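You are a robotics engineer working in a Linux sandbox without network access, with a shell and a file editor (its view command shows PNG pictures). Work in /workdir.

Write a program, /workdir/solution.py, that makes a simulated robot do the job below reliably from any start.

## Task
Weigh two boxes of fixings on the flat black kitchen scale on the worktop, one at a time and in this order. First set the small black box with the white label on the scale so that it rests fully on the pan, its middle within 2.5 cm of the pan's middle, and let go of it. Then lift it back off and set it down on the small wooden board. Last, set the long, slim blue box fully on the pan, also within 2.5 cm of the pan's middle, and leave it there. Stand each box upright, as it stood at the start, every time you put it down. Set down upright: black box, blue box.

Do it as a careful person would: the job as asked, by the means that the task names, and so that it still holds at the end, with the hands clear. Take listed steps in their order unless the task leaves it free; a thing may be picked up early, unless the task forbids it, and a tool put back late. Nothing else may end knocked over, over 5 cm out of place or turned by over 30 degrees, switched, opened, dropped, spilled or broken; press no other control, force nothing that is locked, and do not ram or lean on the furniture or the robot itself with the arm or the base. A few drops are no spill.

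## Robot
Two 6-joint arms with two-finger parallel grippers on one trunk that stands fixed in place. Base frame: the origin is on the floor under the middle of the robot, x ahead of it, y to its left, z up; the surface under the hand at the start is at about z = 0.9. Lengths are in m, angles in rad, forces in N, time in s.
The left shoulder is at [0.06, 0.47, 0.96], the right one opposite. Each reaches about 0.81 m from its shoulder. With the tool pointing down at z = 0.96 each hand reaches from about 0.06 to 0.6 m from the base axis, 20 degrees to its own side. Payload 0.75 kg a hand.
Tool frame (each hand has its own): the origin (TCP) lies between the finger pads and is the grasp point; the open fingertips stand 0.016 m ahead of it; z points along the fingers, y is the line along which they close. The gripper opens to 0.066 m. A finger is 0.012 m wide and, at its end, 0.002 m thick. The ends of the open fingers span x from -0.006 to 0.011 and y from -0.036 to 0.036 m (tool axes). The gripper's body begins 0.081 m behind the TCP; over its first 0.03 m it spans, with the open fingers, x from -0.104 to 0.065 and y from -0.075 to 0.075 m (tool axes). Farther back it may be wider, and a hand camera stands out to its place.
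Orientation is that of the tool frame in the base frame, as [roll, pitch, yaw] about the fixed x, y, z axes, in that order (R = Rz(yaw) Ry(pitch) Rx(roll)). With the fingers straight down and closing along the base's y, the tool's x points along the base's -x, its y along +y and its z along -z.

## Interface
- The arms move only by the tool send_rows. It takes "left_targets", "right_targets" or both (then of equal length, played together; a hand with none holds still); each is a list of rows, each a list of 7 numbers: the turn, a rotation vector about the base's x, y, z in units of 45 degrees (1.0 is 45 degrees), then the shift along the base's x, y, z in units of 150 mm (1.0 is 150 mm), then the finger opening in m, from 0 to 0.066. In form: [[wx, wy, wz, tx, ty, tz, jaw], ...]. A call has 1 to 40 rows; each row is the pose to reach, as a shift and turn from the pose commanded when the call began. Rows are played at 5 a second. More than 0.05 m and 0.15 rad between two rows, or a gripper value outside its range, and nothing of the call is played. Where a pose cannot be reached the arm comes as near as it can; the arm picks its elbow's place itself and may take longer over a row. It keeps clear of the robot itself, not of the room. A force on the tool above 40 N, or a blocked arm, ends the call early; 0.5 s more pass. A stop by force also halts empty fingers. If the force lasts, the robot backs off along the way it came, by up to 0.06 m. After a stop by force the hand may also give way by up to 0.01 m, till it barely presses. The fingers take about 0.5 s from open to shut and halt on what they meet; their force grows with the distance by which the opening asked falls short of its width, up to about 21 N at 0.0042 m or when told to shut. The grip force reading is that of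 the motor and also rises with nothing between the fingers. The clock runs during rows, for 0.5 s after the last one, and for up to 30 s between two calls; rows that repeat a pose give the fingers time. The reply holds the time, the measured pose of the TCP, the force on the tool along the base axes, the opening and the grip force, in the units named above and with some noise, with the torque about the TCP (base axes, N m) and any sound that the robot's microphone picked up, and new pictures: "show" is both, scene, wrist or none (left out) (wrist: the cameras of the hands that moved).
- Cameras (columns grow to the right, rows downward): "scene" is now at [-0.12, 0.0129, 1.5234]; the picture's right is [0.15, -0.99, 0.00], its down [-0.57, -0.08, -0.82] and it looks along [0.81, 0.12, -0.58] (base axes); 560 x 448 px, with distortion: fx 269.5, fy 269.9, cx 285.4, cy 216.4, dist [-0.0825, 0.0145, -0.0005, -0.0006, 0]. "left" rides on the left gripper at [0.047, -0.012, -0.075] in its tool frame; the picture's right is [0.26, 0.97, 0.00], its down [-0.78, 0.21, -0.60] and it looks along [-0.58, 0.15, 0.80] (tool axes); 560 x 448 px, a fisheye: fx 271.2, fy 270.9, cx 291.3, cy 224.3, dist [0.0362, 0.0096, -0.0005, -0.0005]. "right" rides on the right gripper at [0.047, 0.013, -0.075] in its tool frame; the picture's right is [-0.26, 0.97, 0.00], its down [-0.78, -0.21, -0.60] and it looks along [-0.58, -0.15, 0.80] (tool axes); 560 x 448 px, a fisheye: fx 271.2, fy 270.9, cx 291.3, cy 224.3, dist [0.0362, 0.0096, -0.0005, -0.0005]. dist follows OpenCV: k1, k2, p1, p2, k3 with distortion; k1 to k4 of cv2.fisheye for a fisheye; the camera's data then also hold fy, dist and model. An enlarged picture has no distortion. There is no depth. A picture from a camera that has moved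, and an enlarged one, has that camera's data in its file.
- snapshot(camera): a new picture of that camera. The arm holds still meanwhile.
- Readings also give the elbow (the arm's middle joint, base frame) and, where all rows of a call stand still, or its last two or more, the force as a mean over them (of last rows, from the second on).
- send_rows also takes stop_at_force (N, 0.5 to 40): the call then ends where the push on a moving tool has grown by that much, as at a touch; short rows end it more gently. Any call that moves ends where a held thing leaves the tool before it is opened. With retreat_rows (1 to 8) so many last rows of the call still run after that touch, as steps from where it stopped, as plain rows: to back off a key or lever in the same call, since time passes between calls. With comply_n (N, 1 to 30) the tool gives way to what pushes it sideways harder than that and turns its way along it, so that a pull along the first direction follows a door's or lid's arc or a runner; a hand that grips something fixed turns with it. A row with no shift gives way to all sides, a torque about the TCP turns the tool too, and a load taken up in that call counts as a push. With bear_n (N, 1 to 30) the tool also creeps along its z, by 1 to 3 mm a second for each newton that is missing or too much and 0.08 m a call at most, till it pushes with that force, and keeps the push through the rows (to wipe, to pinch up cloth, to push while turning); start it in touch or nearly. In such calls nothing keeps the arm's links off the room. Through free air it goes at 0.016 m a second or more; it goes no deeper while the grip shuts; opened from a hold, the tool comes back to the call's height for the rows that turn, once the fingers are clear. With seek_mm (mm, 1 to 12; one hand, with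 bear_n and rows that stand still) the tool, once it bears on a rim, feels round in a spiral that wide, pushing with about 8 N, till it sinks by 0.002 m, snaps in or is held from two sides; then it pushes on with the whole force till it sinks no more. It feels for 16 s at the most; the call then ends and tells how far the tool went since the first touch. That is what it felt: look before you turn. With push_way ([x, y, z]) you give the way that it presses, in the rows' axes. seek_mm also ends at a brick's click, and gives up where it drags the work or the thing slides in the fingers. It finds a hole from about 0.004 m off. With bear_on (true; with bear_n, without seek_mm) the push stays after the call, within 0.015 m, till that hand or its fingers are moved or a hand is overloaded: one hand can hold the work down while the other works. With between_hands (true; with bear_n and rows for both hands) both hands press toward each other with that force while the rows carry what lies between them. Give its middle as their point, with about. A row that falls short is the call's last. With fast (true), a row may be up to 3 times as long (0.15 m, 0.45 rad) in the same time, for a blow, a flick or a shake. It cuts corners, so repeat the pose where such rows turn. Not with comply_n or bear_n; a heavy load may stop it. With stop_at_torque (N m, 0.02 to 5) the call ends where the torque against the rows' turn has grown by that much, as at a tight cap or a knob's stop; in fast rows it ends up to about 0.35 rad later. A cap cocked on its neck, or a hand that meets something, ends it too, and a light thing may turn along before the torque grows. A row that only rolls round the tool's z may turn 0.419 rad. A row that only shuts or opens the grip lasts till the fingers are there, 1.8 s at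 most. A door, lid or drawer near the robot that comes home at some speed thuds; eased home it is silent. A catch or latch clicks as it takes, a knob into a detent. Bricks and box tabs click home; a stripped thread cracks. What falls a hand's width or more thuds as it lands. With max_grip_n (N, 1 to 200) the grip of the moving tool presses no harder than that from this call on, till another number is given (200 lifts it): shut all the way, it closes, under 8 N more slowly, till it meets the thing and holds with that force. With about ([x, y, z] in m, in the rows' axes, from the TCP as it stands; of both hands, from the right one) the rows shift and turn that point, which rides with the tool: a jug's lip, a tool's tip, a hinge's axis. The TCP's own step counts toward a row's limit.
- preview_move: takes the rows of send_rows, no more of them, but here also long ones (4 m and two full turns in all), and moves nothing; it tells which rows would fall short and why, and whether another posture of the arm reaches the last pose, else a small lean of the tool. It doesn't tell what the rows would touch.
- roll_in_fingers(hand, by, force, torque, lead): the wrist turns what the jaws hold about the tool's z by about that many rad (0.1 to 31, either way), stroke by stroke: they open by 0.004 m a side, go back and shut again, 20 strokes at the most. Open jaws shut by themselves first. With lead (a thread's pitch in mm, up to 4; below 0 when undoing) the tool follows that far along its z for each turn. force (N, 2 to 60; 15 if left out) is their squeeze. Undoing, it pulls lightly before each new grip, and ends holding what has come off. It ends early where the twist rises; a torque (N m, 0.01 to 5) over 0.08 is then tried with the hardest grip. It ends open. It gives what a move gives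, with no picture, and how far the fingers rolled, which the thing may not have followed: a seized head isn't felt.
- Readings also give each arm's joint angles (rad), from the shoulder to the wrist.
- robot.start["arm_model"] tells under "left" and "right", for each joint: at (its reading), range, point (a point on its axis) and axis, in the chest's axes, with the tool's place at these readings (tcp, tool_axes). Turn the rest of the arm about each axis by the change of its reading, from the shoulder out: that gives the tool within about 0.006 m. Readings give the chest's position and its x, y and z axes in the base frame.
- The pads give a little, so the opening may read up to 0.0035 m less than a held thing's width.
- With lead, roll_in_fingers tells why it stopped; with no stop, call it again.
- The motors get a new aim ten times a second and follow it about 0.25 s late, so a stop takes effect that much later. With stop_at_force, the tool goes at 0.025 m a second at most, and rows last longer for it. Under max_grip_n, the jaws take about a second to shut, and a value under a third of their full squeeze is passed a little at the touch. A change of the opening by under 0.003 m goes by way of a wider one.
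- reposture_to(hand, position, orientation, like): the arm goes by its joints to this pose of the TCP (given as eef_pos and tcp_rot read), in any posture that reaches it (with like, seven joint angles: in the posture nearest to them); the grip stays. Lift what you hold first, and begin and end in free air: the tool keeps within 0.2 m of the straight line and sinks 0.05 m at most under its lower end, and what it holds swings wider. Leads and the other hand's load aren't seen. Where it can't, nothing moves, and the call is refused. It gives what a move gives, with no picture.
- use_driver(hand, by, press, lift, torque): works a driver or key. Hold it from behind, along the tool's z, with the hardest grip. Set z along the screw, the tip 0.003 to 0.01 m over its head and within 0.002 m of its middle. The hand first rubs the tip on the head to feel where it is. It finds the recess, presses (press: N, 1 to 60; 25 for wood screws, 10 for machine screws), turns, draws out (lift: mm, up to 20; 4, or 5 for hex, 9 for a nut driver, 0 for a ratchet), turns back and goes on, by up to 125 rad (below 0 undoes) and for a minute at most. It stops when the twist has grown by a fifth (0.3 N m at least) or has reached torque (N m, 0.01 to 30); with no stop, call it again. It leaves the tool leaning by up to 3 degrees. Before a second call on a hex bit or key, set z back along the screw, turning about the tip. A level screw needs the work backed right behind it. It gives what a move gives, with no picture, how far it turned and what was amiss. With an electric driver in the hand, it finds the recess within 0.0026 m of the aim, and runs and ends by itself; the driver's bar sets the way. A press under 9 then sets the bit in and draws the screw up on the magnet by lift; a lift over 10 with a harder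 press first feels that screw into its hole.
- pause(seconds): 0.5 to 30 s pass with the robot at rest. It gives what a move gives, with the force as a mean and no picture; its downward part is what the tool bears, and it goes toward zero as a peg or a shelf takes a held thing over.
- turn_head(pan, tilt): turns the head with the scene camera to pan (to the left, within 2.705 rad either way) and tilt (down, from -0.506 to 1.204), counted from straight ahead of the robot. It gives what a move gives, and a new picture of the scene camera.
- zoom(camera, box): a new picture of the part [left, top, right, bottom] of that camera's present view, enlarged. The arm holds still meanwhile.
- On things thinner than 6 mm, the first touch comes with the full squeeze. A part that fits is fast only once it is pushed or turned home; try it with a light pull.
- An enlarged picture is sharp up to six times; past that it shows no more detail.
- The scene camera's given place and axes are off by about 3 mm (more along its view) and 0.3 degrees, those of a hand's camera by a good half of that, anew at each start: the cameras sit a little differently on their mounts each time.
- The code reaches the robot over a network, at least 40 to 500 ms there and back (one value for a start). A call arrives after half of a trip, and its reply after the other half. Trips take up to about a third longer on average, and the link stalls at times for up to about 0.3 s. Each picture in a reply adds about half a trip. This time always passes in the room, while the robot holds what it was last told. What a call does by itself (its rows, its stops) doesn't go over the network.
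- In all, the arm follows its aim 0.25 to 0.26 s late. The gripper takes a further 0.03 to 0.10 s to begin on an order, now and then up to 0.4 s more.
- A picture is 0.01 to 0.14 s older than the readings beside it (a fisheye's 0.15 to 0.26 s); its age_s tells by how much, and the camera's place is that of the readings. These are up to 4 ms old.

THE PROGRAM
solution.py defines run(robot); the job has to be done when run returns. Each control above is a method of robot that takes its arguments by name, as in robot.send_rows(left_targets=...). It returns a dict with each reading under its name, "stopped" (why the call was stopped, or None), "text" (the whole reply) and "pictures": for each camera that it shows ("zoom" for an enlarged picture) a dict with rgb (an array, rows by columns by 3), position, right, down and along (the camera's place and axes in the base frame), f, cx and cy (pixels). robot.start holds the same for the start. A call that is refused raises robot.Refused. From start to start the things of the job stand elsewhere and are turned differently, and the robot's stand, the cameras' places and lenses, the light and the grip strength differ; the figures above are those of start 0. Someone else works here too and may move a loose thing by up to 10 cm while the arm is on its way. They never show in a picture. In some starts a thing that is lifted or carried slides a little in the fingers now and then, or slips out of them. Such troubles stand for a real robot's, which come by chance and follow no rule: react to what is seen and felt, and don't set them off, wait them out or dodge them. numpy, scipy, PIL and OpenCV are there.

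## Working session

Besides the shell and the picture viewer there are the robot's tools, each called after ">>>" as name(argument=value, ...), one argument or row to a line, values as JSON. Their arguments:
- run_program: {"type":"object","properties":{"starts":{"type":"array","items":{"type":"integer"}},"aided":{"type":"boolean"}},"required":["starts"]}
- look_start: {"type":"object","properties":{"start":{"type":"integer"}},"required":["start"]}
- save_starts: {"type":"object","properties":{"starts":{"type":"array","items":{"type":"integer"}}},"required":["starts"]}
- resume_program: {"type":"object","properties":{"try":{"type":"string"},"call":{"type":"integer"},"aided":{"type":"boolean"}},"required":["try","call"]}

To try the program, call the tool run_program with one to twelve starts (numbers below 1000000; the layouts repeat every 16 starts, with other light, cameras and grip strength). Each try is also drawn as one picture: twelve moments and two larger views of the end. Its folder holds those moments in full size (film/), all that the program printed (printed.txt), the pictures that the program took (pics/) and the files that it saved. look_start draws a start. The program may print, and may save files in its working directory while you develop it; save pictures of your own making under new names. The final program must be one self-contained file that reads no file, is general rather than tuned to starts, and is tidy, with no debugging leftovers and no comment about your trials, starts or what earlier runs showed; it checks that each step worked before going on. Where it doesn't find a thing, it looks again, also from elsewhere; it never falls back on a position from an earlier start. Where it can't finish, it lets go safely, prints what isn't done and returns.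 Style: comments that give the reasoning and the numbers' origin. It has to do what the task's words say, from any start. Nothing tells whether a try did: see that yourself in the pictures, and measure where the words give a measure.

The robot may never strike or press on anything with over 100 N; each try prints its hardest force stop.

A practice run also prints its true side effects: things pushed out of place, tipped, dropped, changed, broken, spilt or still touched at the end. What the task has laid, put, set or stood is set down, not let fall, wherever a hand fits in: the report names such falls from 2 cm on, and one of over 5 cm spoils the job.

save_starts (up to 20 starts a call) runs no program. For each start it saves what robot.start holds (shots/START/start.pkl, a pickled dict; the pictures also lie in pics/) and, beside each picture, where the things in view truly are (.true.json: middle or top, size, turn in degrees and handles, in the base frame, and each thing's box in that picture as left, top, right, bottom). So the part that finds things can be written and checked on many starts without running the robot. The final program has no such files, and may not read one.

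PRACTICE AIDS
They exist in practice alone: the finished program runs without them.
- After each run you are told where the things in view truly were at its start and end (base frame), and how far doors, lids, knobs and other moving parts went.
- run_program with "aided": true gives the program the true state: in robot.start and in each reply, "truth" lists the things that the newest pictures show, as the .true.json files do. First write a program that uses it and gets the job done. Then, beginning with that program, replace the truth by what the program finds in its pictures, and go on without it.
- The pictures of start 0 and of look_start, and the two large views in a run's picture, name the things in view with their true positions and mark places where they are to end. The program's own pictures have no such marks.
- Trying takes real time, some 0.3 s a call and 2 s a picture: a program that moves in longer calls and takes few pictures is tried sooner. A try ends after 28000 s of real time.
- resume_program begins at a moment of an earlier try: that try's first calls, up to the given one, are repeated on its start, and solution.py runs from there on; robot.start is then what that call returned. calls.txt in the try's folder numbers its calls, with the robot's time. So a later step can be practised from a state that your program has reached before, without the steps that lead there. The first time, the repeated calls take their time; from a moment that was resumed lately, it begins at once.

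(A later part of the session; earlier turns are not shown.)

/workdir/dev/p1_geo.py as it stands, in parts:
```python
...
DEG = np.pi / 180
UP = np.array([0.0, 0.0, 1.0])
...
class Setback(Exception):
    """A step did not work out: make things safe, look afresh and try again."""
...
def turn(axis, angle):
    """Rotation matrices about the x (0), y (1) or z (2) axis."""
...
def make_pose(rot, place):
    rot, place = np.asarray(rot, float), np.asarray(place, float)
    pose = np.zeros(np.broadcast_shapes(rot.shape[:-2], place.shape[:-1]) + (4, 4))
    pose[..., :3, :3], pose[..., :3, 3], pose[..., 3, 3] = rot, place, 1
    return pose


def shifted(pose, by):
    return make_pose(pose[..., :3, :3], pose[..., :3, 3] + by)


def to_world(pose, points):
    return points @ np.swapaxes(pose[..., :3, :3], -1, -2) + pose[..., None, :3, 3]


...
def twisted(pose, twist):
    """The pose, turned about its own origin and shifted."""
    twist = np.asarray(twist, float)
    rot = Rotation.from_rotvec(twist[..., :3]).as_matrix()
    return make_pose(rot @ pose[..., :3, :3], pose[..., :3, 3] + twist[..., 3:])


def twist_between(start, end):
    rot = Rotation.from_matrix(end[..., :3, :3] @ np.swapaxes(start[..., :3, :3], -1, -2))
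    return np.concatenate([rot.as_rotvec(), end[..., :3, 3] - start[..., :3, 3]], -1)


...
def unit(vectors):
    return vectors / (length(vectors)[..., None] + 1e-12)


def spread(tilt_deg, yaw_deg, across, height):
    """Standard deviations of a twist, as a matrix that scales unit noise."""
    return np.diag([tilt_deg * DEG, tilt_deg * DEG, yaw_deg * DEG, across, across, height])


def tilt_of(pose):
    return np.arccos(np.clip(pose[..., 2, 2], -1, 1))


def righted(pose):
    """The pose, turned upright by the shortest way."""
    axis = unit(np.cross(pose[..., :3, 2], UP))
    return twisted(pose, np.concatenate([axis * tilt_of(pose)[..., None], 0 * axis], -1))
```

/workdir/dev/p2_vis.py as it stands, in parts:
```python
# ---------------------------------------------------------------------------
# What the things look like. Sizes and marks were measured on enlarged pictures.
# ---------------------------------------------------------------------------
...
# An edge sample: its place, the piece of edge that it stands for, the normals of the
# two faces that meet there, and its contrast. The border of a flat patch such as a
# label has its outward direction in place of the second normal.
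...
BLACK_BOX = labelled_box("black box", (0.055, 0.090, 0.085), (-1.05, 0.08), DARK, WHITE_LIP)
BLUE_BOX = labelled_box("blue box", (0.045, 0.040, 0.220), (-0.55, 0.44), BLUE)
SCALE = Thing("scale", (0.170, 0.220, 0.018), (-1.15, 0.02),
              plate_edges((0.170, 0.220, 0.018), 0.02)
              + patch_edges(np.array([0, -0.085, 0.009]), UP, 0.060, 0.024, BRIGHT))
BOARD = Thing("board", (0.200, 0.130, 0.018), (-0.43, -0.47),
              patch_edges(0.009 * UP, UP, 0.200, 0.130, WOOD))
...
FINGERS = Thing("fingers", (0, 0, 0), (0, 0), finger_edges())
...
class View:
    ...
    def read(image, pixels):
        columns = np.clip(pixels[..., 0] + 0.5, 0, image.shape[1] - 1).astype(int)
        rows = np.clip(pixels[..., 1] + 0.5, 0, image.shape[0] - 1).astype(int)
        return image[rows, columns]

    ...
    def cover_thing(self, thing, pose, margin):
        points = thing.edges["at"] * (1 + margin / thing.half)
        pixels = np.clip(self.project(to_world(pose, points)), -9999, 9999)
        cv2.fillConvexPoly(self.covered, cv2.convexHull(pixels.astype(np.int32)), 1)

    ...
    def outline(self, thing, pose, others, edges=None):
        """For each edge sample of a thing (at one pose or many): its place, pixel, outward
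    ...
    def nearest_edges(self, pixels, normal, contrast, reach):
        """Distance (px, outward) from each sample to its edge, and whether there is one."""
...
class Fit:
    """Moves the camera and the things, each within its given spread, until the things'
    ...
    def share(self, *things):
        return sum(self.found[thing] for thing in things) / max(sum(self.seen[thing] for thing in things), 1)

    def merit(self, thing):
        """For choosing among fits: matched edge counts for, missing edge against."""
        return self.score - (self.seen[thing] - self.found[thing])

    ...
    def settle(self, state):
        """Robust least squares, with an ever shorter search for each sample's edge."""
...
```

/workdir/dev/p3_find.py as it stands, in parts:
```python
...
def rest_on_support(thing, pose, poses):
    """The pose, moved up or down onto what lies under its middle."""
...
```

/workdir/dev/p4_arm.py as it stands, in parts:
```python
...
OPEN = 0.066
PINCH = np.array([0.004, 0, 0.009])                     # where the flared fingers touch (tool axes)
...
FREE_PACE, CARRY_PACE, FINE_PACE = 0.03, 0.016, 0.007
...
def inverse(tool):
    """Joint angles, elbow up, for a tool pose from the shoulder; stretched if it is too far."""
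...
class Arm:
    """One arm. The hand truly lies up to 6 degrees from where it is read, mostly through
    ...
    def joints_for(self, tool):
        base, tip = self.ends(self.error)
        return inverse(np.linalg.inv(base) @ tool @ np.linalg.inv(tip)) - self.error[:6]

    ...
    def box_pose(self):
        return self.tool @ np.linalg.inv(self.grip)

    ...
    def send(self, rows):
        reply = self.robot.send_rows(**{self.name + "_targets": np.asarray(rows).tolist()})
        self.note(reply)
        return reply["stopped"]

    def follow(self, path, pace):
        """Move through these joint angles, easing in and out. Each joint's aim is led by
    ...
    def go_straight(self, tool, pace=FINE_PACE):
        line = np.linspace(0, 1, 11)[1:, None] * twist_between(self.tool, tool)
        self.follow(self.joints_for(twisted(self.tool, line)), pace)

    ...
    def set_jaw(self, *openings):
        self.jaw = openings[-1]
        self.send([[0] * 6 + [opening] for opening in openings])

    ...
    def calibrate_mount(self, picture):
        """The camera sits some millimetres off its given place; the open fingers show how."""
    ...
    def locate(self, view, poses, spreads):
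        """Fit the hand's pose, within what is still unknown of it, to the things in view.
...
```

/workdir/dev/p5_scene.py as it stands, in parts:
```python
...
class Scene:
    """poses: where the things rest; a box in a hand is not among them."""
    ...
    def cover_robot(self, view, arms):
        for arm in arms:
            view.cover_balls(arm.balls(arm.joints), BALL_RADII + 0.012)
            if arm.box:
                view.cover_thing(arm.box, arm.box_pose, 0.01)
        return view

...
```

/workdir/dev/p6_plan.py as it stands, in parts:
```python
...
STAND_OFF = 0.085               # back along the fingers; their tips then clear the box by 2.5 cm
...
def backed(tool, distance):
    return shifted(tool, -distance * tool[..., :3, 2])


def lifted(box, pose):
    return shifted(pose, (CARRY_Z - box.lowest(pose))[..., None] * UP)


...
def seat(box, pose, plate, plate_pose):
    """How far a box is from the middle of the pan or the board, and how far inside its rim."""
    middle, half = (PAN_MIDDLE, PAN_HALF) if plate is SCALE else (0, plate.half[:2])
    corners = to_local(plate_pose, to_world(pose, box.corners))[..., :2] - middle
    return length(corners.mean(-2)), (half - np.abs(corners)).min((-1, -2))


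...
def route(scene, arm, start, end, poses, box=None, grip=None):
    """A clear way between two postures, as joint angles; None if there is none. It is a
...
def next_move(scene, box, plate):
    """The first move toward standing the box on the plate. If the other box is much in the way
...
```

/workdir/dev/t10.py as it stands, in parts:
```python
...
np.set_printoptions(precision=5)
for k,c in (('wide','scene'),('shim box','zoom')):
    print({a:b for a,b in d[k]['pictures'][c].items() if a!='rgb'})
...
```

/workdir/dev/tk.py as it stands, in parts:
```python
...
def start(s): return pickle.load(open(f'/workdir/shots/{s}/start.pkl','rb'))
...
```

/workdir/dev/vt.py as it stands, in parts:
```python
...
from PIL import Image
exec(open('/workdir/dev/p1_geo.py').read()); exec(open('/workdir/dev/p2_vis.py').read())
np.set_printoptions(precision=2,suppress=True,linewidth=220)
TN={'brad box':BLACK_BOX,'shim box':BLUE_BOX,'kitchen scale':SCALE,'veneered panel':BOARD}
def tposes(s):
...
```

```bash
cd /workdir/dev; 
python3 - <<'E'
s=open('p1_geo.py').read()
s=s.replace("rot = Rotation.from_rotvec(twist[..., :3]).as_matrix()","rot = Rotation.from_rotvec(twist[..., :3].reshape(-1, 3)).as_matrix().reshape(twist.shape[:-1] + (3, 3))")
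open('p1_geo.py','w').write(s)
E
time python3 pt.py
```

```text
0
    R blac lean 38 az 0->0 [0.36 0.02]->[ 0.5  -0.23] [0. 0.] 107 74 278 rise 0 off 0 0.7s 0.8s
    R blac lean 65 az 0->20 [ 0.5  -0.23]->[ 0.61 -0.01] [0.   0.02] 287 128 119 rise 0 off 0 0.7s 0.8s
    R blue lean 60 az 64->64 [0.4  0.16]->[ 0.5  -0.23] [0.35 0.  ] 170 112 295 rise 0 off 0 1.0s 0.8s
1
    R blac lean 65 az 0->0 [0.35 0.08]->[ 0.49 -0.08] [0.01 0.  ] 107 62 191 rise 0 off 0 0.6s 0.8s
    R blac lean 48 az 0->60 [ 0.49 -0.08]->[0.48 0.08] [0. 0.] 189 114 152 rise 0  1.2s 0.8s
    L blac lean 65 az -120->-80 [0.48 0.08]->[0.59 0.22] [0.19 0.  ] 63 44 59 rise 0 off 0 0.6s 0.8s
    L blue lean 75 az -65->-25 [0.37 0.22]->[ 0.49 -0.08] [0. 0.] 205 142 161 rise 0 off 0 0.9s 0.7s
2
    R blac lean 38 az 0->0 [0.41 0.01]->[ 0.5  -0.13] [0. 0.] 142 122 255 rise 0 off 0 0.4s 0.7s
    R blac lean 57 az 0->0 [ 0.5  -0.13]->[0.48 0.02] [0. 0.] 257 110 117 rise 0  0.7s 0.7s
    L blac lean 65 az 0->20 [0.48 0.02]->[0.6  0.14] [0.   0.59] 56 25 55 rise 0 off 0 0.4s 0.7s
    L blue lean 75 az 46->-34 [0.38 0.24]->[ 0.5  -0.13] [0.08 0.28] 212 127 133 rise 0 off 0 0.6s 0.7s
3
    L blue lean 25 az -41->-41 [0.36 0.12]->[0.42 0.17] [0. 0.] 183 136 193 rise 0  2.3s 0.8s
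    R blac lean 65 az 0->0 [0.43 0.02]->[ 0.5  -0.14] [0. 0.] 100 60 213 rise 0 off 0 0.5s 0.8s
    R blac lean 65 az 0->80 [ 0.5  -0.14]->[0.54 0.05] [0.   0.07] 213 112 168 rise 1  1.0s 0.8s
    L blac lean 57 az -100->-40 [0.54 0.05]->[0.7  0.14] [0.43 0.02] 44 36 59 rise 0 off 0 0.5s 0.7s
    R blue lean 75 az 49->69 [0.42 0.17]->[ 0.5  -0.14] [0.24 0.  ] 262 157 396 rise 0 off 0 0.7s 0.8s
4
    L blue lean 60 az -92->-92 [ 0.36 -0.05]->[ 0.39 -0.01] [0. 0.] 193 146 231 rise 0  3.0s 0.7s
    R blac lean 10 az 0->0 [ 0.35 -0.16]->[ 0.45 -0.31] [0.01 0.  ] 65 56 195 rise 0 off 0 0.6s 0.7s
    R blac lean 38 az 0->0 [ 0.45 -0.31]->[ 0.64 -0.19] [0. 0.] 195 149 128 rise 0 off 0 0.7s 0.7s
    R blue lean 45 az 88->88 [ 0.39 -0.01]->[ 0.45 -0.31] [0. 0.] 213 141 232 rise 0 off 0 0.9s 0.7s
5
    R blac lean 65 az 0->0 [0.4  0.07]->[ 0.49 -0.08] [0.9 0. ] 53 18 154 rise 0 off 0 0.7s 0.7s
    R blac lean 48 az 0->60 [ 0.49 -0.08]->[0.48 0.08] [0. 0.] 150 78 114 rise 0  1.3s 0.7s
    L blac lean 57 az -120->-40 [0.48 0.08]->[0.7  0.13] [0.21 0.05] 63 42 76 rise 0 off 0 0.7s 0.7s
    L blue lean 75 az -62->-82 [0.37 0.18]->[ 0.49 -0.08] [0. 0.] 321 176 168 rise 0 off 0 0.9s 0.7s
6
    R blac lean 65 az 0->0 [0.48 0.03]->[ 0.55 -0.13] [0.03 0.  ] 84 52 208 rise 0 off 0 0.2s 0.7s
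    L blue lean 75 az -6->-26 [0.47 0.17]->[0.66 0.02] [0.   0.27] 280 145 150 rise 0  1.2s 0.7s
    R blac lean 65 az 0->0 [ 0.55 -0.13]->[0.51 0.02] [0. 0.] 187 93 160 rise 0  0.3s 0.7s
    L blac lean 48 az 0->0 [0.51 0.02]->[0.64 0.19] [0. 0.] 163 70 118 rise 0 off 0 0.3s 0.7s
    L blue lean 75 az -26->-66 [0.66 0.02]->[0.6  0.02] [0.27 0.  ] 95 86 71 rise 0  0.4s 0.7s
    R blue lean 75 az 24->4 [0.6  0.02]->[ 0.55 -0.13] [0.04 0.  ] 181 149 306 rise 0 off 0 0.4s 0.7s
7
    R blac lean 25 az 0->0 [0.3  0.01]->[ 0.45 -0.17] [0. 0.] 132 110 273 rise 0 off 0 0.6s 0.7s
    R blac lean 57 az 0->40 [ 0.45 -0.17]->[0.54 0.09] [0.   0.17] 274 118 127 rise 0 off 0 0.6s 0.7s
    R blue lean 75 az 45->65 [0.34 0.21]->[ 0.45 -0.17] [0.33 0.  ] 156 112 319 rise 0 off 0 0.8s 0.7s
8
    R blac lean 48 az 0->0 [0.41 0.03]->[ 0.45 -0.13] [0. 0.] 135 105 263 rise 0 off 0 0.5s 0.7s
    R blac lean 48 az 0->60 [ 0.45 -0.13]->[0.48 0.08] [0. 0.] 263 108 153 rise 0  0.9s 0.7s
    L blac lean 65 az -120->-60 [0.48 0.08]->[0.67 0.08] [0.81 0.82] 51 20 38 rise 0 off 0 0.5s 0.7s
    L blue lean 75 az -50->-30 [0.41 0.23]->[ 0.45 -0.13] [0.02 0.05] 328 176 205 rise 0 off 0 0.7s 0.7s
9
    R blac lean 25 az 0->0 [ 0.34 -0.01]->[ 0.45 -0.25] [0. 0.] 114 93 304 rise 0 off 0 0.6s 0.8s
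    R blac lean 65 az 0->20 [ 0.45 -0.25]->[0.61 0.02] [0.   0.05] 313 127 110 rise 0 off 0 0.6s 0.7s
    L blue lean 25 az -81->-81 [0.38 0.17]->[0.39 0.11] [0. 0.] 268 191 231 rise 0  0.9s 0.8s
    R blue lean 75 az 99->99 [0.39 0.11]->[ 0.45 -0.25] [0. 0.] 134 129 322 rise 0 off 0 0.9s 0.7s
10
    R blac lean 25 az 0->0 [ 0.38 -0.01]->[ 0.45 -0.14] [0. 0.] 118 108 247 rise 0 off 0 0.6s 0.7s
    R blac lean 48 az 0->60 [ 0.45 -0.14]->[0.48 0.05] [0. 0.] 249 134 172 rise 0  1.1s 0.8s
    L blac lean 65 az -120->-100 [0.48 0.05]->[0.53 0.18] [0.41 0.  ] 59 37 60 rise 0 off 0 0.6s 0.8s
    L blue lean 75 az -59->-39 [0.36 0.21]->[ 0.45 -0.14] [0.   0.03] 189 105 124 rise 0 off 0 0.8s 0.8s
11
    R blac lean 65 az 0->0 [0.37 0.08]->[ 0.45 -0.07] [0.61 0.  ] 71 25 162 rise 0 off 0 0.7s 0.8s
    R blac lean 65 az 0->80 [ 0.45 -0.07]->[0.54 0.08] [0.   0.22] 162 70 171 rise 0  1.2s 0.8s
    L blac lean 65 az -100->-60 [0.54 0.08]->[0.66 0.23] [0. 0.] 59 70 86 rise 0 off 0 0.7s 0.7s
    L blue lean 75 az -81->-81 [0.38 0.18]->[ 0.45 -0.07] [0. 0.] 219 184 211 rise 0 off 0 0.9s 0.8s
12
    R blac lean 10 az 0->0 [ 0.31 -0.08]->[ 0.45 -0.23] [0. 0.] 123 118 274 rise 0 off 0 0.7s 0.8s
    R blac lean 57 az 0->80 [ 0.45 -0.23]->[0.51 0.02] [0. 0.] 258 154 201 rise 0  1.3s 0.8s
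    L blac lean 65 az -100->-60 [0.51 0.02]->[0.65 0.08] [0. 0.] 81 85 100 rise 0 off 0 0.7s 0.8s
    R blue lean 75 az 36->56 [0.33 0.14]->[ 0.45 -0.23] [0. 0.] 294 137 408 rise 0 off 0 0.9s 0.8s
13
    R blac lean 65 az 0->0 [0.4  0.07]->[ 0.5  -0.06] [0. 0.] 102 66 178 rise 0 off 0 0.5s 0.8s
    R blac lean 65 az 0->80 [ 0.5  -0.06]->[0.54 0.08] [0.   0.22] 178 109 178 rise 0  1.0s 0.8s
    L blac lean 65 az -100->-60 [0.54 0.08]->[0.7  0.15] [0.19 0.04] 53 41 57 rise 0 off 0 0.5s 0.8s
    L blue lean 75 az -101->-81 [0.41 0.21]->[ 0.5  -0.06] [0. 0.] 228 153 167 rise 0 off 0 0.7s 0.8s
14
    L blue lean 45 az -85->-85 [0.42 0.04]->[0.42 0.14] [0. 0.] 187 140 268 rise 0  2.2s 0.8s
    R blac lean 25 az 0->0 [ 0.43 -0.06]->[ 0.55 -0.23] [0. 0.] 105 99 272 rise 0 off 0 0.5s 0.8s
    R blac lean 65 az 0->80 [ 0.55 -0.23]->[0.54 0.08] [0.   0.22] 266 64 115 rise 0  0.9s 0.8s
    L blac lean 65 az -100->-60 [0.54 0.08]->[0.68 0.11] [0.33 0.  ] 58 34 65 rise 0 off 0 0.5s 0.8s
    R blue lean 75 az 95->95 [0.42 0.14]->[ 0.55 -0.23] [0.34 0.  ] 195 171 381 rise 0 off 0 0.7s 0.8s
15
    R blac lean 25 az 0->0 [ 0.35 -0.01]->[ 0.5  -0.21] [0. 0.] 115 101 303 rise 0 off 0 0.5s 0.8s
    R blac lean 65 az 0->20 [ 0.5  -0.21]->[0.62 0.01] [0.   0.04] 304 163 147 rise 0 off 0 0.5s 0.8s
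    R blue lean 75 az 86->86 [0.37 0.19]->[ 0.5  -0.21] [0.14 0.  ] 168 112 287 rise 0 off 0 0.7s 0.8s
real	1m40.264s
user	1m37.471s
sys	0m2.967s
```

```bash
cd /workdir/dev; 
cat > p7_job.py <<'E'
# ---------------------------------------------------------------------------
# Handling the boxes
# ---------------------------------------------------------------------------

def park_posture(arm):
    """High and to the side, out of the head camera's way, with the hand's camera on the things."""
    tool = make_pose(turn(2, -arm.side * 55 * DEG) @ turn(1, 155 * DEG), [0.30, 0.38 * arm.side, 1.19])
    return inverse(shifted(tool, -arm.shoulder))


def leave_start(arm):
    """The fingertips start as low as the tall box's top, so they rise first, and fold in
    a little, as the arm may be stretched."""
    inward = unit((arm.shoulder - arm.tool[:3, 3]) * [1, 1, 0])
    arm.go_straight(shifted(arm.tool, 0.045 * (UP + inward)), CARRY_PACE)
    arm.follow(np.linspace(arm.joints, park_posture(arm), 12), FREE_PACE)


def travel(scene, arm, joints):
    way = route(scene, arm, arm.joints, joints, scene.poses, arm.box, arm.grip)
    if way is None:
        raise Setback(f"the {arm.name} arm has no clear way")
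    arm.follow(way, CARRY_PACE if arm.box else FREE_PACE)


def sight(scene, arm, target=None, view=None):
    """Look with the hand's camera to learn where the hand truly is among the things.
    Returns whether the target is where it was expected."""
    view = scene.cover_robot(view or arm.view(), [other for other in scene.arms if other is not arm])
    if arm.box:
        view.cover_thing(arm.box, arm.box_pose, 0.002)
    spreads = {thing: spread(0, 2, 0.002, 0) if thing is target else spread(0, 0.7, 0.0015, 0)
               for thing in scene.poses}
    fit = arm.locate(view, scene.poses, spreads)
    if target is None or fit.share(target) < 0.55 or fit.share(*spreads) <= 0.55:
        return False
    scene.poses[target] = fit.poses[target]
    return True


def pick(scene, arm, box, grip):
    travel(scene, arm, arm.joints_for(backed(scene.poses[box] @ grip, STAND_OFF)))
    # The last stop outside the box has the fingertips 8 mm before it. From there on the open
    # fingers have only 5 mm to spare on each side of the black box, so the aim is checked twice more.
    distances = np.arange(0, STAND_OFF, 0.002)
    tips = to_world(grip, np.outer(0.016 - distances, UP))
    mouth = distances[box.distance(np.eye(4), tips) < 0.008].max()
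    for here, there in itertools.pairwise((STAND_OFF, mouth, mouth / 2, 0)):
        if not sight(scene, arm, box):
            raise Setback(f"the {box.name} is not where it was")
        if here < STAND_OFF:
            arm.settle(backed(scene.poses[box] @ grip, here))
        arm.go_straight(backed(scene.poses[box] @ grip, there))
    arm.settle(scene.poses[box] @ grip)

    width = 2 * np.abs(grip[:3, 1]) @ box.half
    arm.set_jaw(*np.arange(OPEN - 0.005, width - 0.008, -0.005), 0)
    if abs(arm.width - width) > 0.005:      # the pads give by up to 3.5 mm
        raise Setback(f"the fingers did not close on the {box.name}")
    arm.box, arm.grip = box, np.linalg.inv(scene.poses.pop(box)) @ arm.tool
    # Closing has centred the box between the fingers and squared it to them.
    off = twist_between(np.eye(4), np.linalg.inv(grip) @ arm.grip)
    arm.grip = grip @ twisted(np.eye(4), off * [0, 1, 0, 1, 0, 1])


def check_hold(arm):
    """Feel that the box is still held, and see how it sits in the fingers: it can slide and
    swing only between their faces. Returns the picture."""
    if arm.width < 2 * arm.box.half.min() - 0.006:
        raise Setback(f"the {arm.box.name} slipped out of the fingers")
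    view, axes = arm.view(), arm.tool[:3, :3]
    play = block_diag(axes, axes) @ np.diag([0.7 * DEG, 5 * DEG, 0.7 * DEG, 0.004, 0.0007, 0.004])
    from_pinch = arm.box_pose[:3, 3] - to_world(arm.tool, PINCH[None])[0]
    play[3:] += np.cross(play[:3].T, from_pinch).T
    fit = Fit(view, {arm.box: arm.box_pose}, {arm.box: play})
    if fit.share(arm.box) > 0.45:
        arm.grip = np.linalg.inv(fit.poses[arm.box]) @ arm.tool
    return view


def lift(arm):
    pose = arm.box_pose
    tool = lifted(arm.box, pose) @ arm.grip
    arm.go_straight(tool)
    check_hold(arm)


def lower(arm, end):
    """Bring the held box down on its place, the last centimetre in steps of 4 mm, until the
    arm no longer follows. The force reading is too full of friction to tell the touch."""
    tool = end @ arm.grip
    arm.go_straight(shifted(tool, 0.012 * UP))
    arm.settle(shifted(tool, 0.009 * UP))
    pressed = 0
    while pressed < 0.005:
        height = arm.tool[2, 3] - tool[2, 3]
        if height < -0.015:
            raise Setback(f"the {arm.box.name} found nothing to stand on")
        arm.go_straight(shifted(tool, (height - 0.004) * UP))
        short = 0.004 - (height - (arm.tool[2, 3] - tool[2, 3]))
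        pressed = pressed + short if short > 0.002 else 0
    arm.send([[0, 0, 0, 0, 0, 0.7 * pressed / 0.15, arm.jaw]])      # take the push off again


def release(scene, arm):
    """Open slowly, and draw the fingers straight back off the box."""
    if arm.box:
        scene.poses[arm.box] = rest_on_support(arm.box, righted(arm.box_pose), scene.poses)
        arm.box = arm.grip = None
    tool = arm.tool
    arm.set_jaw(*np.arange(arm.width + 0.002, OPEN - 0.004, 0.005), OPEN)
    for distance in (0.02, 0.045, STAND_OFF):
        arm.go_straight(backed(tool, distance))


def carry_out(scene, move, plate):
    """One pick and place. plate: where the box is to end up, or None if it is only set aside."""
    arm, box, grip, _, end = move
    pick(scene, arm, box, grip)
    lift(arm)
    for arrived in (False, True, True, True, True):
        if scene.refresh():
            end = next_move(scene, box, plate or SCALE).end
        elif arrived:
            break
        travel(scene, arm, arm.joints_for(lifted(box, end) @ arm.grip))
        sight(scene, arm, view=check_hold(arm))
    lower(arm, end)
    release(scene, arm)
    sight(scene, arm, box)
    travel(scene, arm, park_posture(arm))


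def is_placed(scene, box, plate):
    """Upright and wholly on the pan or the board; on the pan also within 2 cm of its middle,
    which leaves 5 mm of the task's measure for the error of seeing it."""
    off, inside = seat(box, scene.poses[box], plate, scene.poses[plate])
    return tilt_of(scene.poses[box]) < 5 * DEG and inside > 0.001 and (plate is BOARD or off < 0.02)


def bring(scene, box, plate):
    for _ in range(8):
        move = next_move(scene, box, plate)
        carry_out(scene, move, plate if move.box is box else None)
        scene.refresh()
        if is_placed(scene, box, plate):
            return


def run(robot):
    arms = [Arm(robot, name) for name in ("left", "right")]
    for arm in arms:
        arm.calibrate_mount(robot.start["pictures"][arm.name])
        leave_start(arm)
    scene = Scene(robot, arms)
    scene.refresh()
    for arm in arms:
        sight(scene, arm)
    for box, plate in ((BLACK_BOX, SCALE), (BLACK_BOX, BOARD), (BLUE_BOX, SCALE)):
        bring(scene, box, plate)
E
cat > wrap.py <<'E'


# ======================= development wrapper =======================
import pickle, time, traceback, sys
np.set_printoptions(precision=1, suppress=True, linewidth=200)
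TN = {'brad box': BLACK_BOX, 'shim box': BLUE_BOX, 'kitchen scale': SCALE, 'veneered panel': BOARD}
UU = np.array([1 / DEG] * 3 + [1000] * 3)
DBG = dict(n=0, log=[], truth={}, pics=0, t=0, fits=[], scene=None, quiet=False)
def say(*a): print(f"[{DBG['n']} {DBG['t']:.0f}s]", *a)
def pp(p): return f"({p[0,3]*1e3:.1f},{p[1,3]*1e3:.1f},{p[2,3]*1e3:.1f}) yaw {np.arctan2(p[1,0],p[0,0])/DEG:.1f} tilt {tilt_of(p)/DEG:.1f}"
class Proxy:
    def __init__(s, r): s.r = r; s.start = r.start; s.Refused = r.Refused; s.see(r.start)
    def see(s, reply):
        for t in reply.get('truth') or []:
            if t['name'] in TN and 'centre' in t:
                v = (tuple(t['centre']), t.get('yaw'), t.get('tilt'))
                if DBG['truth'].get(t['name']) != v: say('      TRUTH', TN[t['name']].name, *v)
                DBG['truth'][t['name']] = v
    def __getattr__(s, name):
        def call(**kw):
            reply = getattr(s.r, name)(**kw); DBG['n'] += 1; DBG['t'] = reply.get('time', DBG['t'])
            DBG['log'].append((DBG['n'], name, kw, {k: v for k, v in reply.items() if k != 'pictures'}))
            if reply.get('stopped'): say('STOPPED', reply['stopped'])
            for line in reply.get('text', '').split('\n'):
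                if 'sound' in line or 'hear' in line: say('SOUND', line)
            s.see(reply); return reply
        return call
def overlay(view, poses, things, tag):
    im = (255 * (np.asarray(view.picture['rgb']) / 255.) ** .7).astype(np.uint8); im[view.covered > 0, 0] //= 2
    for t in things:
        _, px, n, _, _, seen = view.outline(t, poses[t], poses)
        if not seen.any(): continue
        m, ok = view.nearest_edges(px[seen], n[seen], t.edges['contrast'][seen], 2.5)
        for p, g in zip(px[seen], ok & (abs(m) < 1.5)): cv2.circle(im, tuple(np.round(p * 16).astype(int).tolist()), 18, (0, 255, 0) if g else (255, 0, 0), -1, cv2.LINE_AA, 4)
    cv2.putText(im, f"{DBG['n']} {tag}", (5, 16), 0, .5, (255, 255, 0), 1)
    cv2.imwrite(f"o_{DBG['n']:03d}_{tag}.jpg", im[..., ::-1])
_fit = Fit.__init__
def fit_init(self, view, poses, spreads, camera_spread=None, pivot=None):
    who = sys._getframe(1).f_code.co_name; pose0 = view.pose; poses0 = dict(poses)
    _fit(self, view, poses, spreads, camera_spread, pivot)
    if who == 'search': return
    DBG['fits'].append(dict(n=DBG['n'], who=who, picture=view.picture, covered=np.packbits(view.covered), pose=pose0, poses={t.name: p for t, p in poses0.items()},
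                            spreads={t.name: p for t, p in spreads.items()}, camera_spread=camera_spread, pivot=pivot, truth=dict(DBG['truth'])))
    say('   fit', who, ' '.join(f"{t.name[:4]} {self.share(t):.2f}/{self.seen[t]:.0f}" for t in spreads), f"strain {self.strain:.1f}",
        self.twist * UU if camera_spread is not None else '', *[twist_between(poses0[t], self.poses[t]) * UU for t in spreads if len(spreads) == 1 and t is not FINGERS])
    overlay(view, self.poses, list(self.poses) if who == 'track' else list(spreads), who)
Fit.__init__ = fit_init
def traced(name, after=None):
    f = globals()[name]
    def g(*a, **k):
        if not after: say(name)
        r = f(*a, **k)
        if after: say(name, after(r, *a))
        return r
    globals()[name] = g
def desc(m):
    t0, t1 = m.start @ m.grip, m.end @ m.grip
    az = lambda t: round(np.arctan2(t[1, 2], t[0, 2]) / DEG)
    return f"{m.arm.name} {m.box.name[:4]} lean {round(180-tilt_of(t0)/DEG)} az {az(t0)}->{az(t1)} {m.start[:2,3]*1e3}->{m.end[:2,3]*1e3}"
traced('plan', lambda r, *a: f"{r[0]:.2f} " + ' | '.join(desc(m) for m in r[1]))
traced('pick', lambda r, sc, arm, *a: f"width {arm.width} box {pp(arm.box_pose)}")
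traced('check_hold', lambda r, *a: f"width {a[-1].width} box {pp(a[-1].box_pose)}")
traced('lower', lambda r, *a: f"box {pp(a[-2].box_pose)} wanted {pp(a[-1])}")
traced('sight', lambda r, sc, arm, *a: f"{r} " + (f"held {pp(arm.box_pose)}" if arm.box else ''))
traced('is_placed', lambda r, sc, box, plate: f"{r} {box.name} {plate.name} {np.array(seat(box, sc.poses[box], plate, sc.poses[plate]))*1e3}")
traced('search', lambda r, v, t, *a: f"{t.name} {pp(r.poses[t])} share {r.share(t):.2f}/{r.seen[t]:.0f} merit {r.merit(t):.0f}" if r else 'none')
_refresh = Scene.refresh
def refresh(self, *a, **k):
    r = _refresh(self, *a, **k); say('refresh', r, '; '.join(f"{t.name[:4]} {pp(p)}" for t, p in self.poses.items())); return r
Scene.refresh = refresh
_sb = Setback.__init__
def sb(self, *a): say('SETBACK', *a); _sb(self, *a)
Setback.__init__ = sb
_run = run
def run(robot):
    try: _run(Proxy(robot))
    except Exception: traceback.print_exc(file=sys.stdout)
    say('END cpu', round(time.process_time()))
    pickle.dump((DBG['log'], DBG['fits']), open('log.pkl', 'wb'))
E
cat > build.sh <<'E'
#!/bin/sh
cd /workdir/dev
cat p1_geo.py p2_vis.py p3_find.py p4_arm.py p5_scene.py p6_plan.py p7_job.py > ../solution.py
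[ "$1" = final ] || cat wrap.py >> ../solution.py
cd ..; python3 -c "import solution" && wc -l solution.py
E
chmod +x build.sh; ./build.sh; df -h /workdir | tail -1
```

```text
1308 solution.py
/dev/vda        252G  1.8G   80G   3% /
```

>>> run_program(
  starts=[0,1],
  aided=true,
)

```text
start 0: the program ran to its end; ended at 161 s after 90 calls; force stops 1, the hardest at 40 N; side effects: blue pack is still touched; picture: runs/007_start0/film.png
truly, at the start (base frame, m): brad box middle [0.358, 0.021, 0.942], turned -90.0 degrees; kitchen scale pan top [0.498, -0.23, 0.918], turned -90.0 degrees; veneered panel middle [0.615, -0.01, 0.909], turned -10.0 degrees; shim box middle [0.403, 0.157, 1.01], turned 154.0 degrees; kitchen scale tare button middle [0.394, -0.285, 0.919], slid to -0.0 (shut 0.0, open 0.002); kitchen scale middle [0.48, -0.23, 0.909], turned -90.0 degrees; dishwasher start button middle [0.293, -0.258, 0.78], slid to -0.0 (shut 0.0, open 0.004)
truly, at the end (base frame, m): brad box middle [0.615, -0.008, 0.96], turned -70.0 degrees; kitchen scale pan top [0.498, -0.23, 0.918], turned -90.0 degrees; veneered panel middle [0.615, -0.01, 0.909], turned -10.0 degrees; shim box middle [0.421, 0.139, 1.036], turned 158.0 degrees; screw clamp middle [0.599, 0.238, 1.471], turned -90.0 degrees; kitchen scale middle [0.48, -0.23, 0.909], turned -90.0 degrees; clamp pad middle [0.628, 0.238, 1.455], slid to 0.0001 (shut -0.012, open 0.008); screw clamp middle [0.599, 0.592, 1.476], turned -90.0 degrees; clamp arm middle [0.591, 0.238, 1.499], slid to 0.0 (shut -0.031, open 0.055)
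truly, parts that move: kitchen scale tare button slides from 0 (shut) to 2 (open) mm: -0 at the start, -0 to -0 on the way, -0 at the end; dishwasher start button slides from 0 (shut) to 4 (open) mm: -0 at the start, -0 to -0 on the way, -0 at the end; clamp arm slides from -31 (shut) to 55 (open) mm: 0 at the start, 0 to 0 on the way, 0 at the end; clamp pad slides from -12 (shut) to 8 (open) mm: 0.1 at the start, 0.1 to 0.1 on the way, 0.1 at the end
 0.00/0 blac 0.00/0 strain 1.3 [-0.   0.  -0.1  0.3  0.2 -0.4]
[78 142s] sight True 
[83 150s]    fit locate blue 0.87/794 scal 0.00/0 boar 0.00/0 blac 0.00/0 strain 1.0 [ 0.   0.  -0.   0.1 -0.  -0.6]
[83 150s] sight True 
[86 156s]       TRUTH blue box (0.402, 0.158, 1.01) 154.0 1
[86 156s] pick width 0.0457 box (402.7,159.3,1010.0) yaw -20.0 tilt 0.1
[87 159s]       TRUTH blue box (0.404, 0.159, 1.045) 154.0 1
[88 159s]    fit check_hold blue 0.85/679 strain 2.6  [ 0.4 -1.  -1.3  0.8  2.4  0.5]
[88 159s] check_hold width 0.0457 box (405.5,161.6,1045.6) yaw -21.6 tilt 1.0
[89 159s]    fit track scal 0.94/402 strain 0.1  [ 0.   0.   0.3 -0.   0.2  0. ]
[89 159s]    fit track boar 1.00/149 strain 0.3  [ 0.   0.   0.  -0.2  0.8  0. ]
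[89 159s]    fit track blac 0.37/90 strain 1.4  [-0.  -0.  -0.2 -3.8 -1.5  0. ]
[89 159s] refresh False scal (478.9,-229.7,909.0) yaw -89.7 tilt 0.0; boar (617.3,-9.1,909.0) yaw 170.2 tilt 0.0; blac (614.8,-7.4,960.5) yaw -70.5 tilt 0.0
[90 161s] STOPPED stopped in row 6 (right hand): the force on the tool passed its limit at 40 N (the readings are from after the stop); the commanded pose is now the measured one
[90 161s]       TRUTH blue box (0.422, 0.139, 1.037) 158.0 3
[90 161s] SETBACK the right arm was stopped: stopped in row 6 (right hand): the force on the tool passed its limit at 40 N (the readings are from after the stop); the commanded pose is now the measured one
Traceback (most recent call last):
  File "solution.py", line 1305, in run
    try: _run(Proxy(robot))
         ~~~~^^^^^^^^^^^^^^
  File "solution.py", line 1229, in run
    bring(scene, box, plate)
    ~~~~~^^^^^^^^^^^^^^^^^^^
  File "solution.py", line 1213, in bring
    carry_out(scene, move, plate if move.box is box else None)
    ~~~~~~~~~^^^^^^^^^^^^^^^^^^^^^^^^^^^^^^^^^^^^^^^^^^^^^^^^^
  File "solution.py", line 1195, in carry_out
    travel(scene, arm, arm.joints_for(lifted(box, end) @ arm.grip))
    ~~~~~~^^^^^^^^^^^^^^^^^^^^^^^^^^^^^^^^^^^^^^^^^^^^^^^^^^^^^^^^^
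  File "solution.py", line 1092, in travel
    arm.follow(way, CARRY_PACE if arm.box else FREE_PACE)
    ~~~~~~~~~~^^^^^^^^^^^^^^^^^^^^^^^^^^^^^^^^^^^^^^^^^^^
  File "solution.py", line 680, in follow
    raise Setback(f"the {self.name} arm was stopped: {stopped}")
<run_path>.Setback: the right arm was stopped: stopped in row 6 (right hand): the force on the tool passed its limit at 40 N (the readings are from after the stop); the commanded pose is now the measured one
[90 161s] END cpu 16

start 1: the program ran to its end; ended at 57 s after 26 calls; force stops 0; side effects: none; picture: runs/007_start1/film.png
truly, at the start (base frame, m): brad box middle [0.346, 0.084, 0.942], turned -90.0 degrees; kitchen scale pan top [0.491, -0.08, 0.918], turned -90.0 degrees; veneered panel middle [0.587, 0.219, 0.909], turned -179.0 degrees; shim box middle [0.369, 0.22, 1.01], turned 115.0 degrees; kitchen scale tare button middle [0.387, -0.135, 0.919], slid to -0.0 (shut 0.0, open 0.002); kitchen scale middle [0.473, -0.08, 0.909], turned -90.0 degrees; dishwasher start button middle [0.293, -0.108, 0.78], slid to -0.0 (shut 0.0, open 0.004)
truly, at the end (base frame, m): brad box middle [0.345, 0.086, 0.942], turned -89.0 degrees; kitchen scale pan top [0.491, -0.08, 0.918], turned -90.0 degrees; veneered panel middle [0.587, 0.219, 0.909], turned -179.0 degrees; shim box middle [0.369, 0.22, 1.01], turned 115.0 degrees; kitchen scale middle [0.473, -0.08, 0.909], turned -90.0 degrees; kitchen scale tare button middle [0.387, -0.135, 0.919], slid to -0.0 (shut 0.0, open 0.002); dishwasher start button middle [0.293, -0.108, 0.78], slid to -0.0 (shut 0.0, open 0.004); screw clamp middle [0.599, 0.388, 1.471], turned -90.0 degrees; clamp pad middle [0.629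, 0.388, 1.455], slid to 0.0001 (shut -0.012, open 0.008); clamp arm middle [0.591, 0.388, 1.499], slid to 0.0 (shut -0.031, open 0.055)
truly, parts that move: kitchen scale tare button slides from 0 (shut) to 2 (open) mm: -0 at the start, -0 to -0 on the way, -0 at the end; dishwasher start button slides from 0 (shut) to 4 (open) mm: -0 at the start, -0 to -0 on the way, -0 at the end; clamp pad slides from -12 (shut) to 8 (open) mm: 0.1 at the start, 0.1 to 0.1 on the way, 0.1 at the end; clamp arm slides from -31 (shut) to 55 (open) mm: 0 at the start, 0 to 0 on the way, 0 at the end
c 0.94/722 strain 2.6 [-0.2 -0.2 -0.9  7.9 -5.5  5.1]
[12 33s] sight True 
[14 36s]    fit locate blue 1.00/305 scal 1.00/202 boar 0.00/0 blac 0.78/831 strain 2.3 [-0.  -0.1  0.1 -0.2  0.2 -0.7]
[14 36s] sight True 
[17 40s]    fit locate blue 1.00/180 scal 1.00/234 boar 0.00/0 blac 0.79/640 strain 2.6 [-0.   0.2 -0.  -0.  -0.3  0.7]
[17 40s] sight True 
[22 50s]       TRUTH black box (0.346, 0.085, 0.942) -90.0 0
[22 50s] pick width 0.0545 box (347.1,88.9,942.5) yaw -88.9 tilt 0.1
[23 53s]       TRUTH black box (0.346, 0.086, 0.969) -90.0 1
[24 53s]    fit check_hold blac 0.67/480 strain 0.9  [-0.  -1.5 -0.5 -0.1 -0.1  1.2]
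[24 53s] check_hold width 0.0545 box (347.5,89.6,970.6) yaw -89.6 tilt 1.8
[25 53s]       TRUTH black box (0.346, 0.086, 0.97) -90.0 1
[25 53s]    fit track blue 1.00/563 strain 0.0  [ 0.  0. -0.  0. -0.  0.]
[25 53s]    fit track scal 0.97/681 strain 0.1  [0.  0.  0.  0.4 0.  0. ]
[25 53s]    fit track boar 0.78/222 strain 1.1  [ 0.   0.  -1.4 -0.2  2.5  0. ]
[25 53s] refresh False blue (372.2,224.3,1010.0) yaw 114.6 tilt 0.0; scal (476.3,-76.7,909.0) yaw -89.8 tilt 0.0; boar (590.2,223.7,909.0) yaw -179.2 tilt 0.0
[26 57s] STOPPED stopped in row 7 (right hand): the held thing left the tool; the commanded pose is now the measured one
[26 57s]       TRUTH black box (0.345, 0.086, 0.942) -89.0 0
[26 57s] SETBACK the right arm was stopped: stopped in row 7 (right hand): the held thing left the tool; the commanded pose is now the measured one
Traceback (most recent call last):
  File "solution.py", line 1305, in run
    try: _run(Proxy(robot))
         ~~~~^^^^^^^^^^^^^^
  File "solution.py", line 1229, in run
    bring(scene, box, plate)
    ~~~~~^^^^^^^^^^^^^^^^^^^
  File "solution.py", line 1213, in bring
    carry_out(scene, move, plate if move.box is box else None)
    ~~~~~~~~~^^^^^^^^^^^^^^^^^^^^^^^^^^^^^^^^^^^^^^^^^^^^^^^^^
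  File "solution.py", line 1195, in carry_out
    travel(scene, arm, arm.joints_for(lifted(box, end) @ arm.grip))
    ~~~~~~^^^^^^^^^^^^^^^^^^^^^^^^^^^^^^^^^^^^^^^^^^^^^^^^^^^^^^^^^
  File "solution.py", line 1092, in travel
    arm.follow(way, CARRY_PACE if arm.box else FREE_PACE)
    ~~~~~~~~~~^^^^^^^^^^^^^^^^^^^^^^^^^^^^^^^^^^^^^^^^^^^
  File "solution.py", line 680, in follow
    raise Setback(f"the {self.name} arm was stopped: {stopped}")
<run_path>.Setback: the right arm was stopped: stopped in row 7 (right hand): the held thing left the tool; the commanded pose is now the measured one
[26 57s] END cpu 9
```

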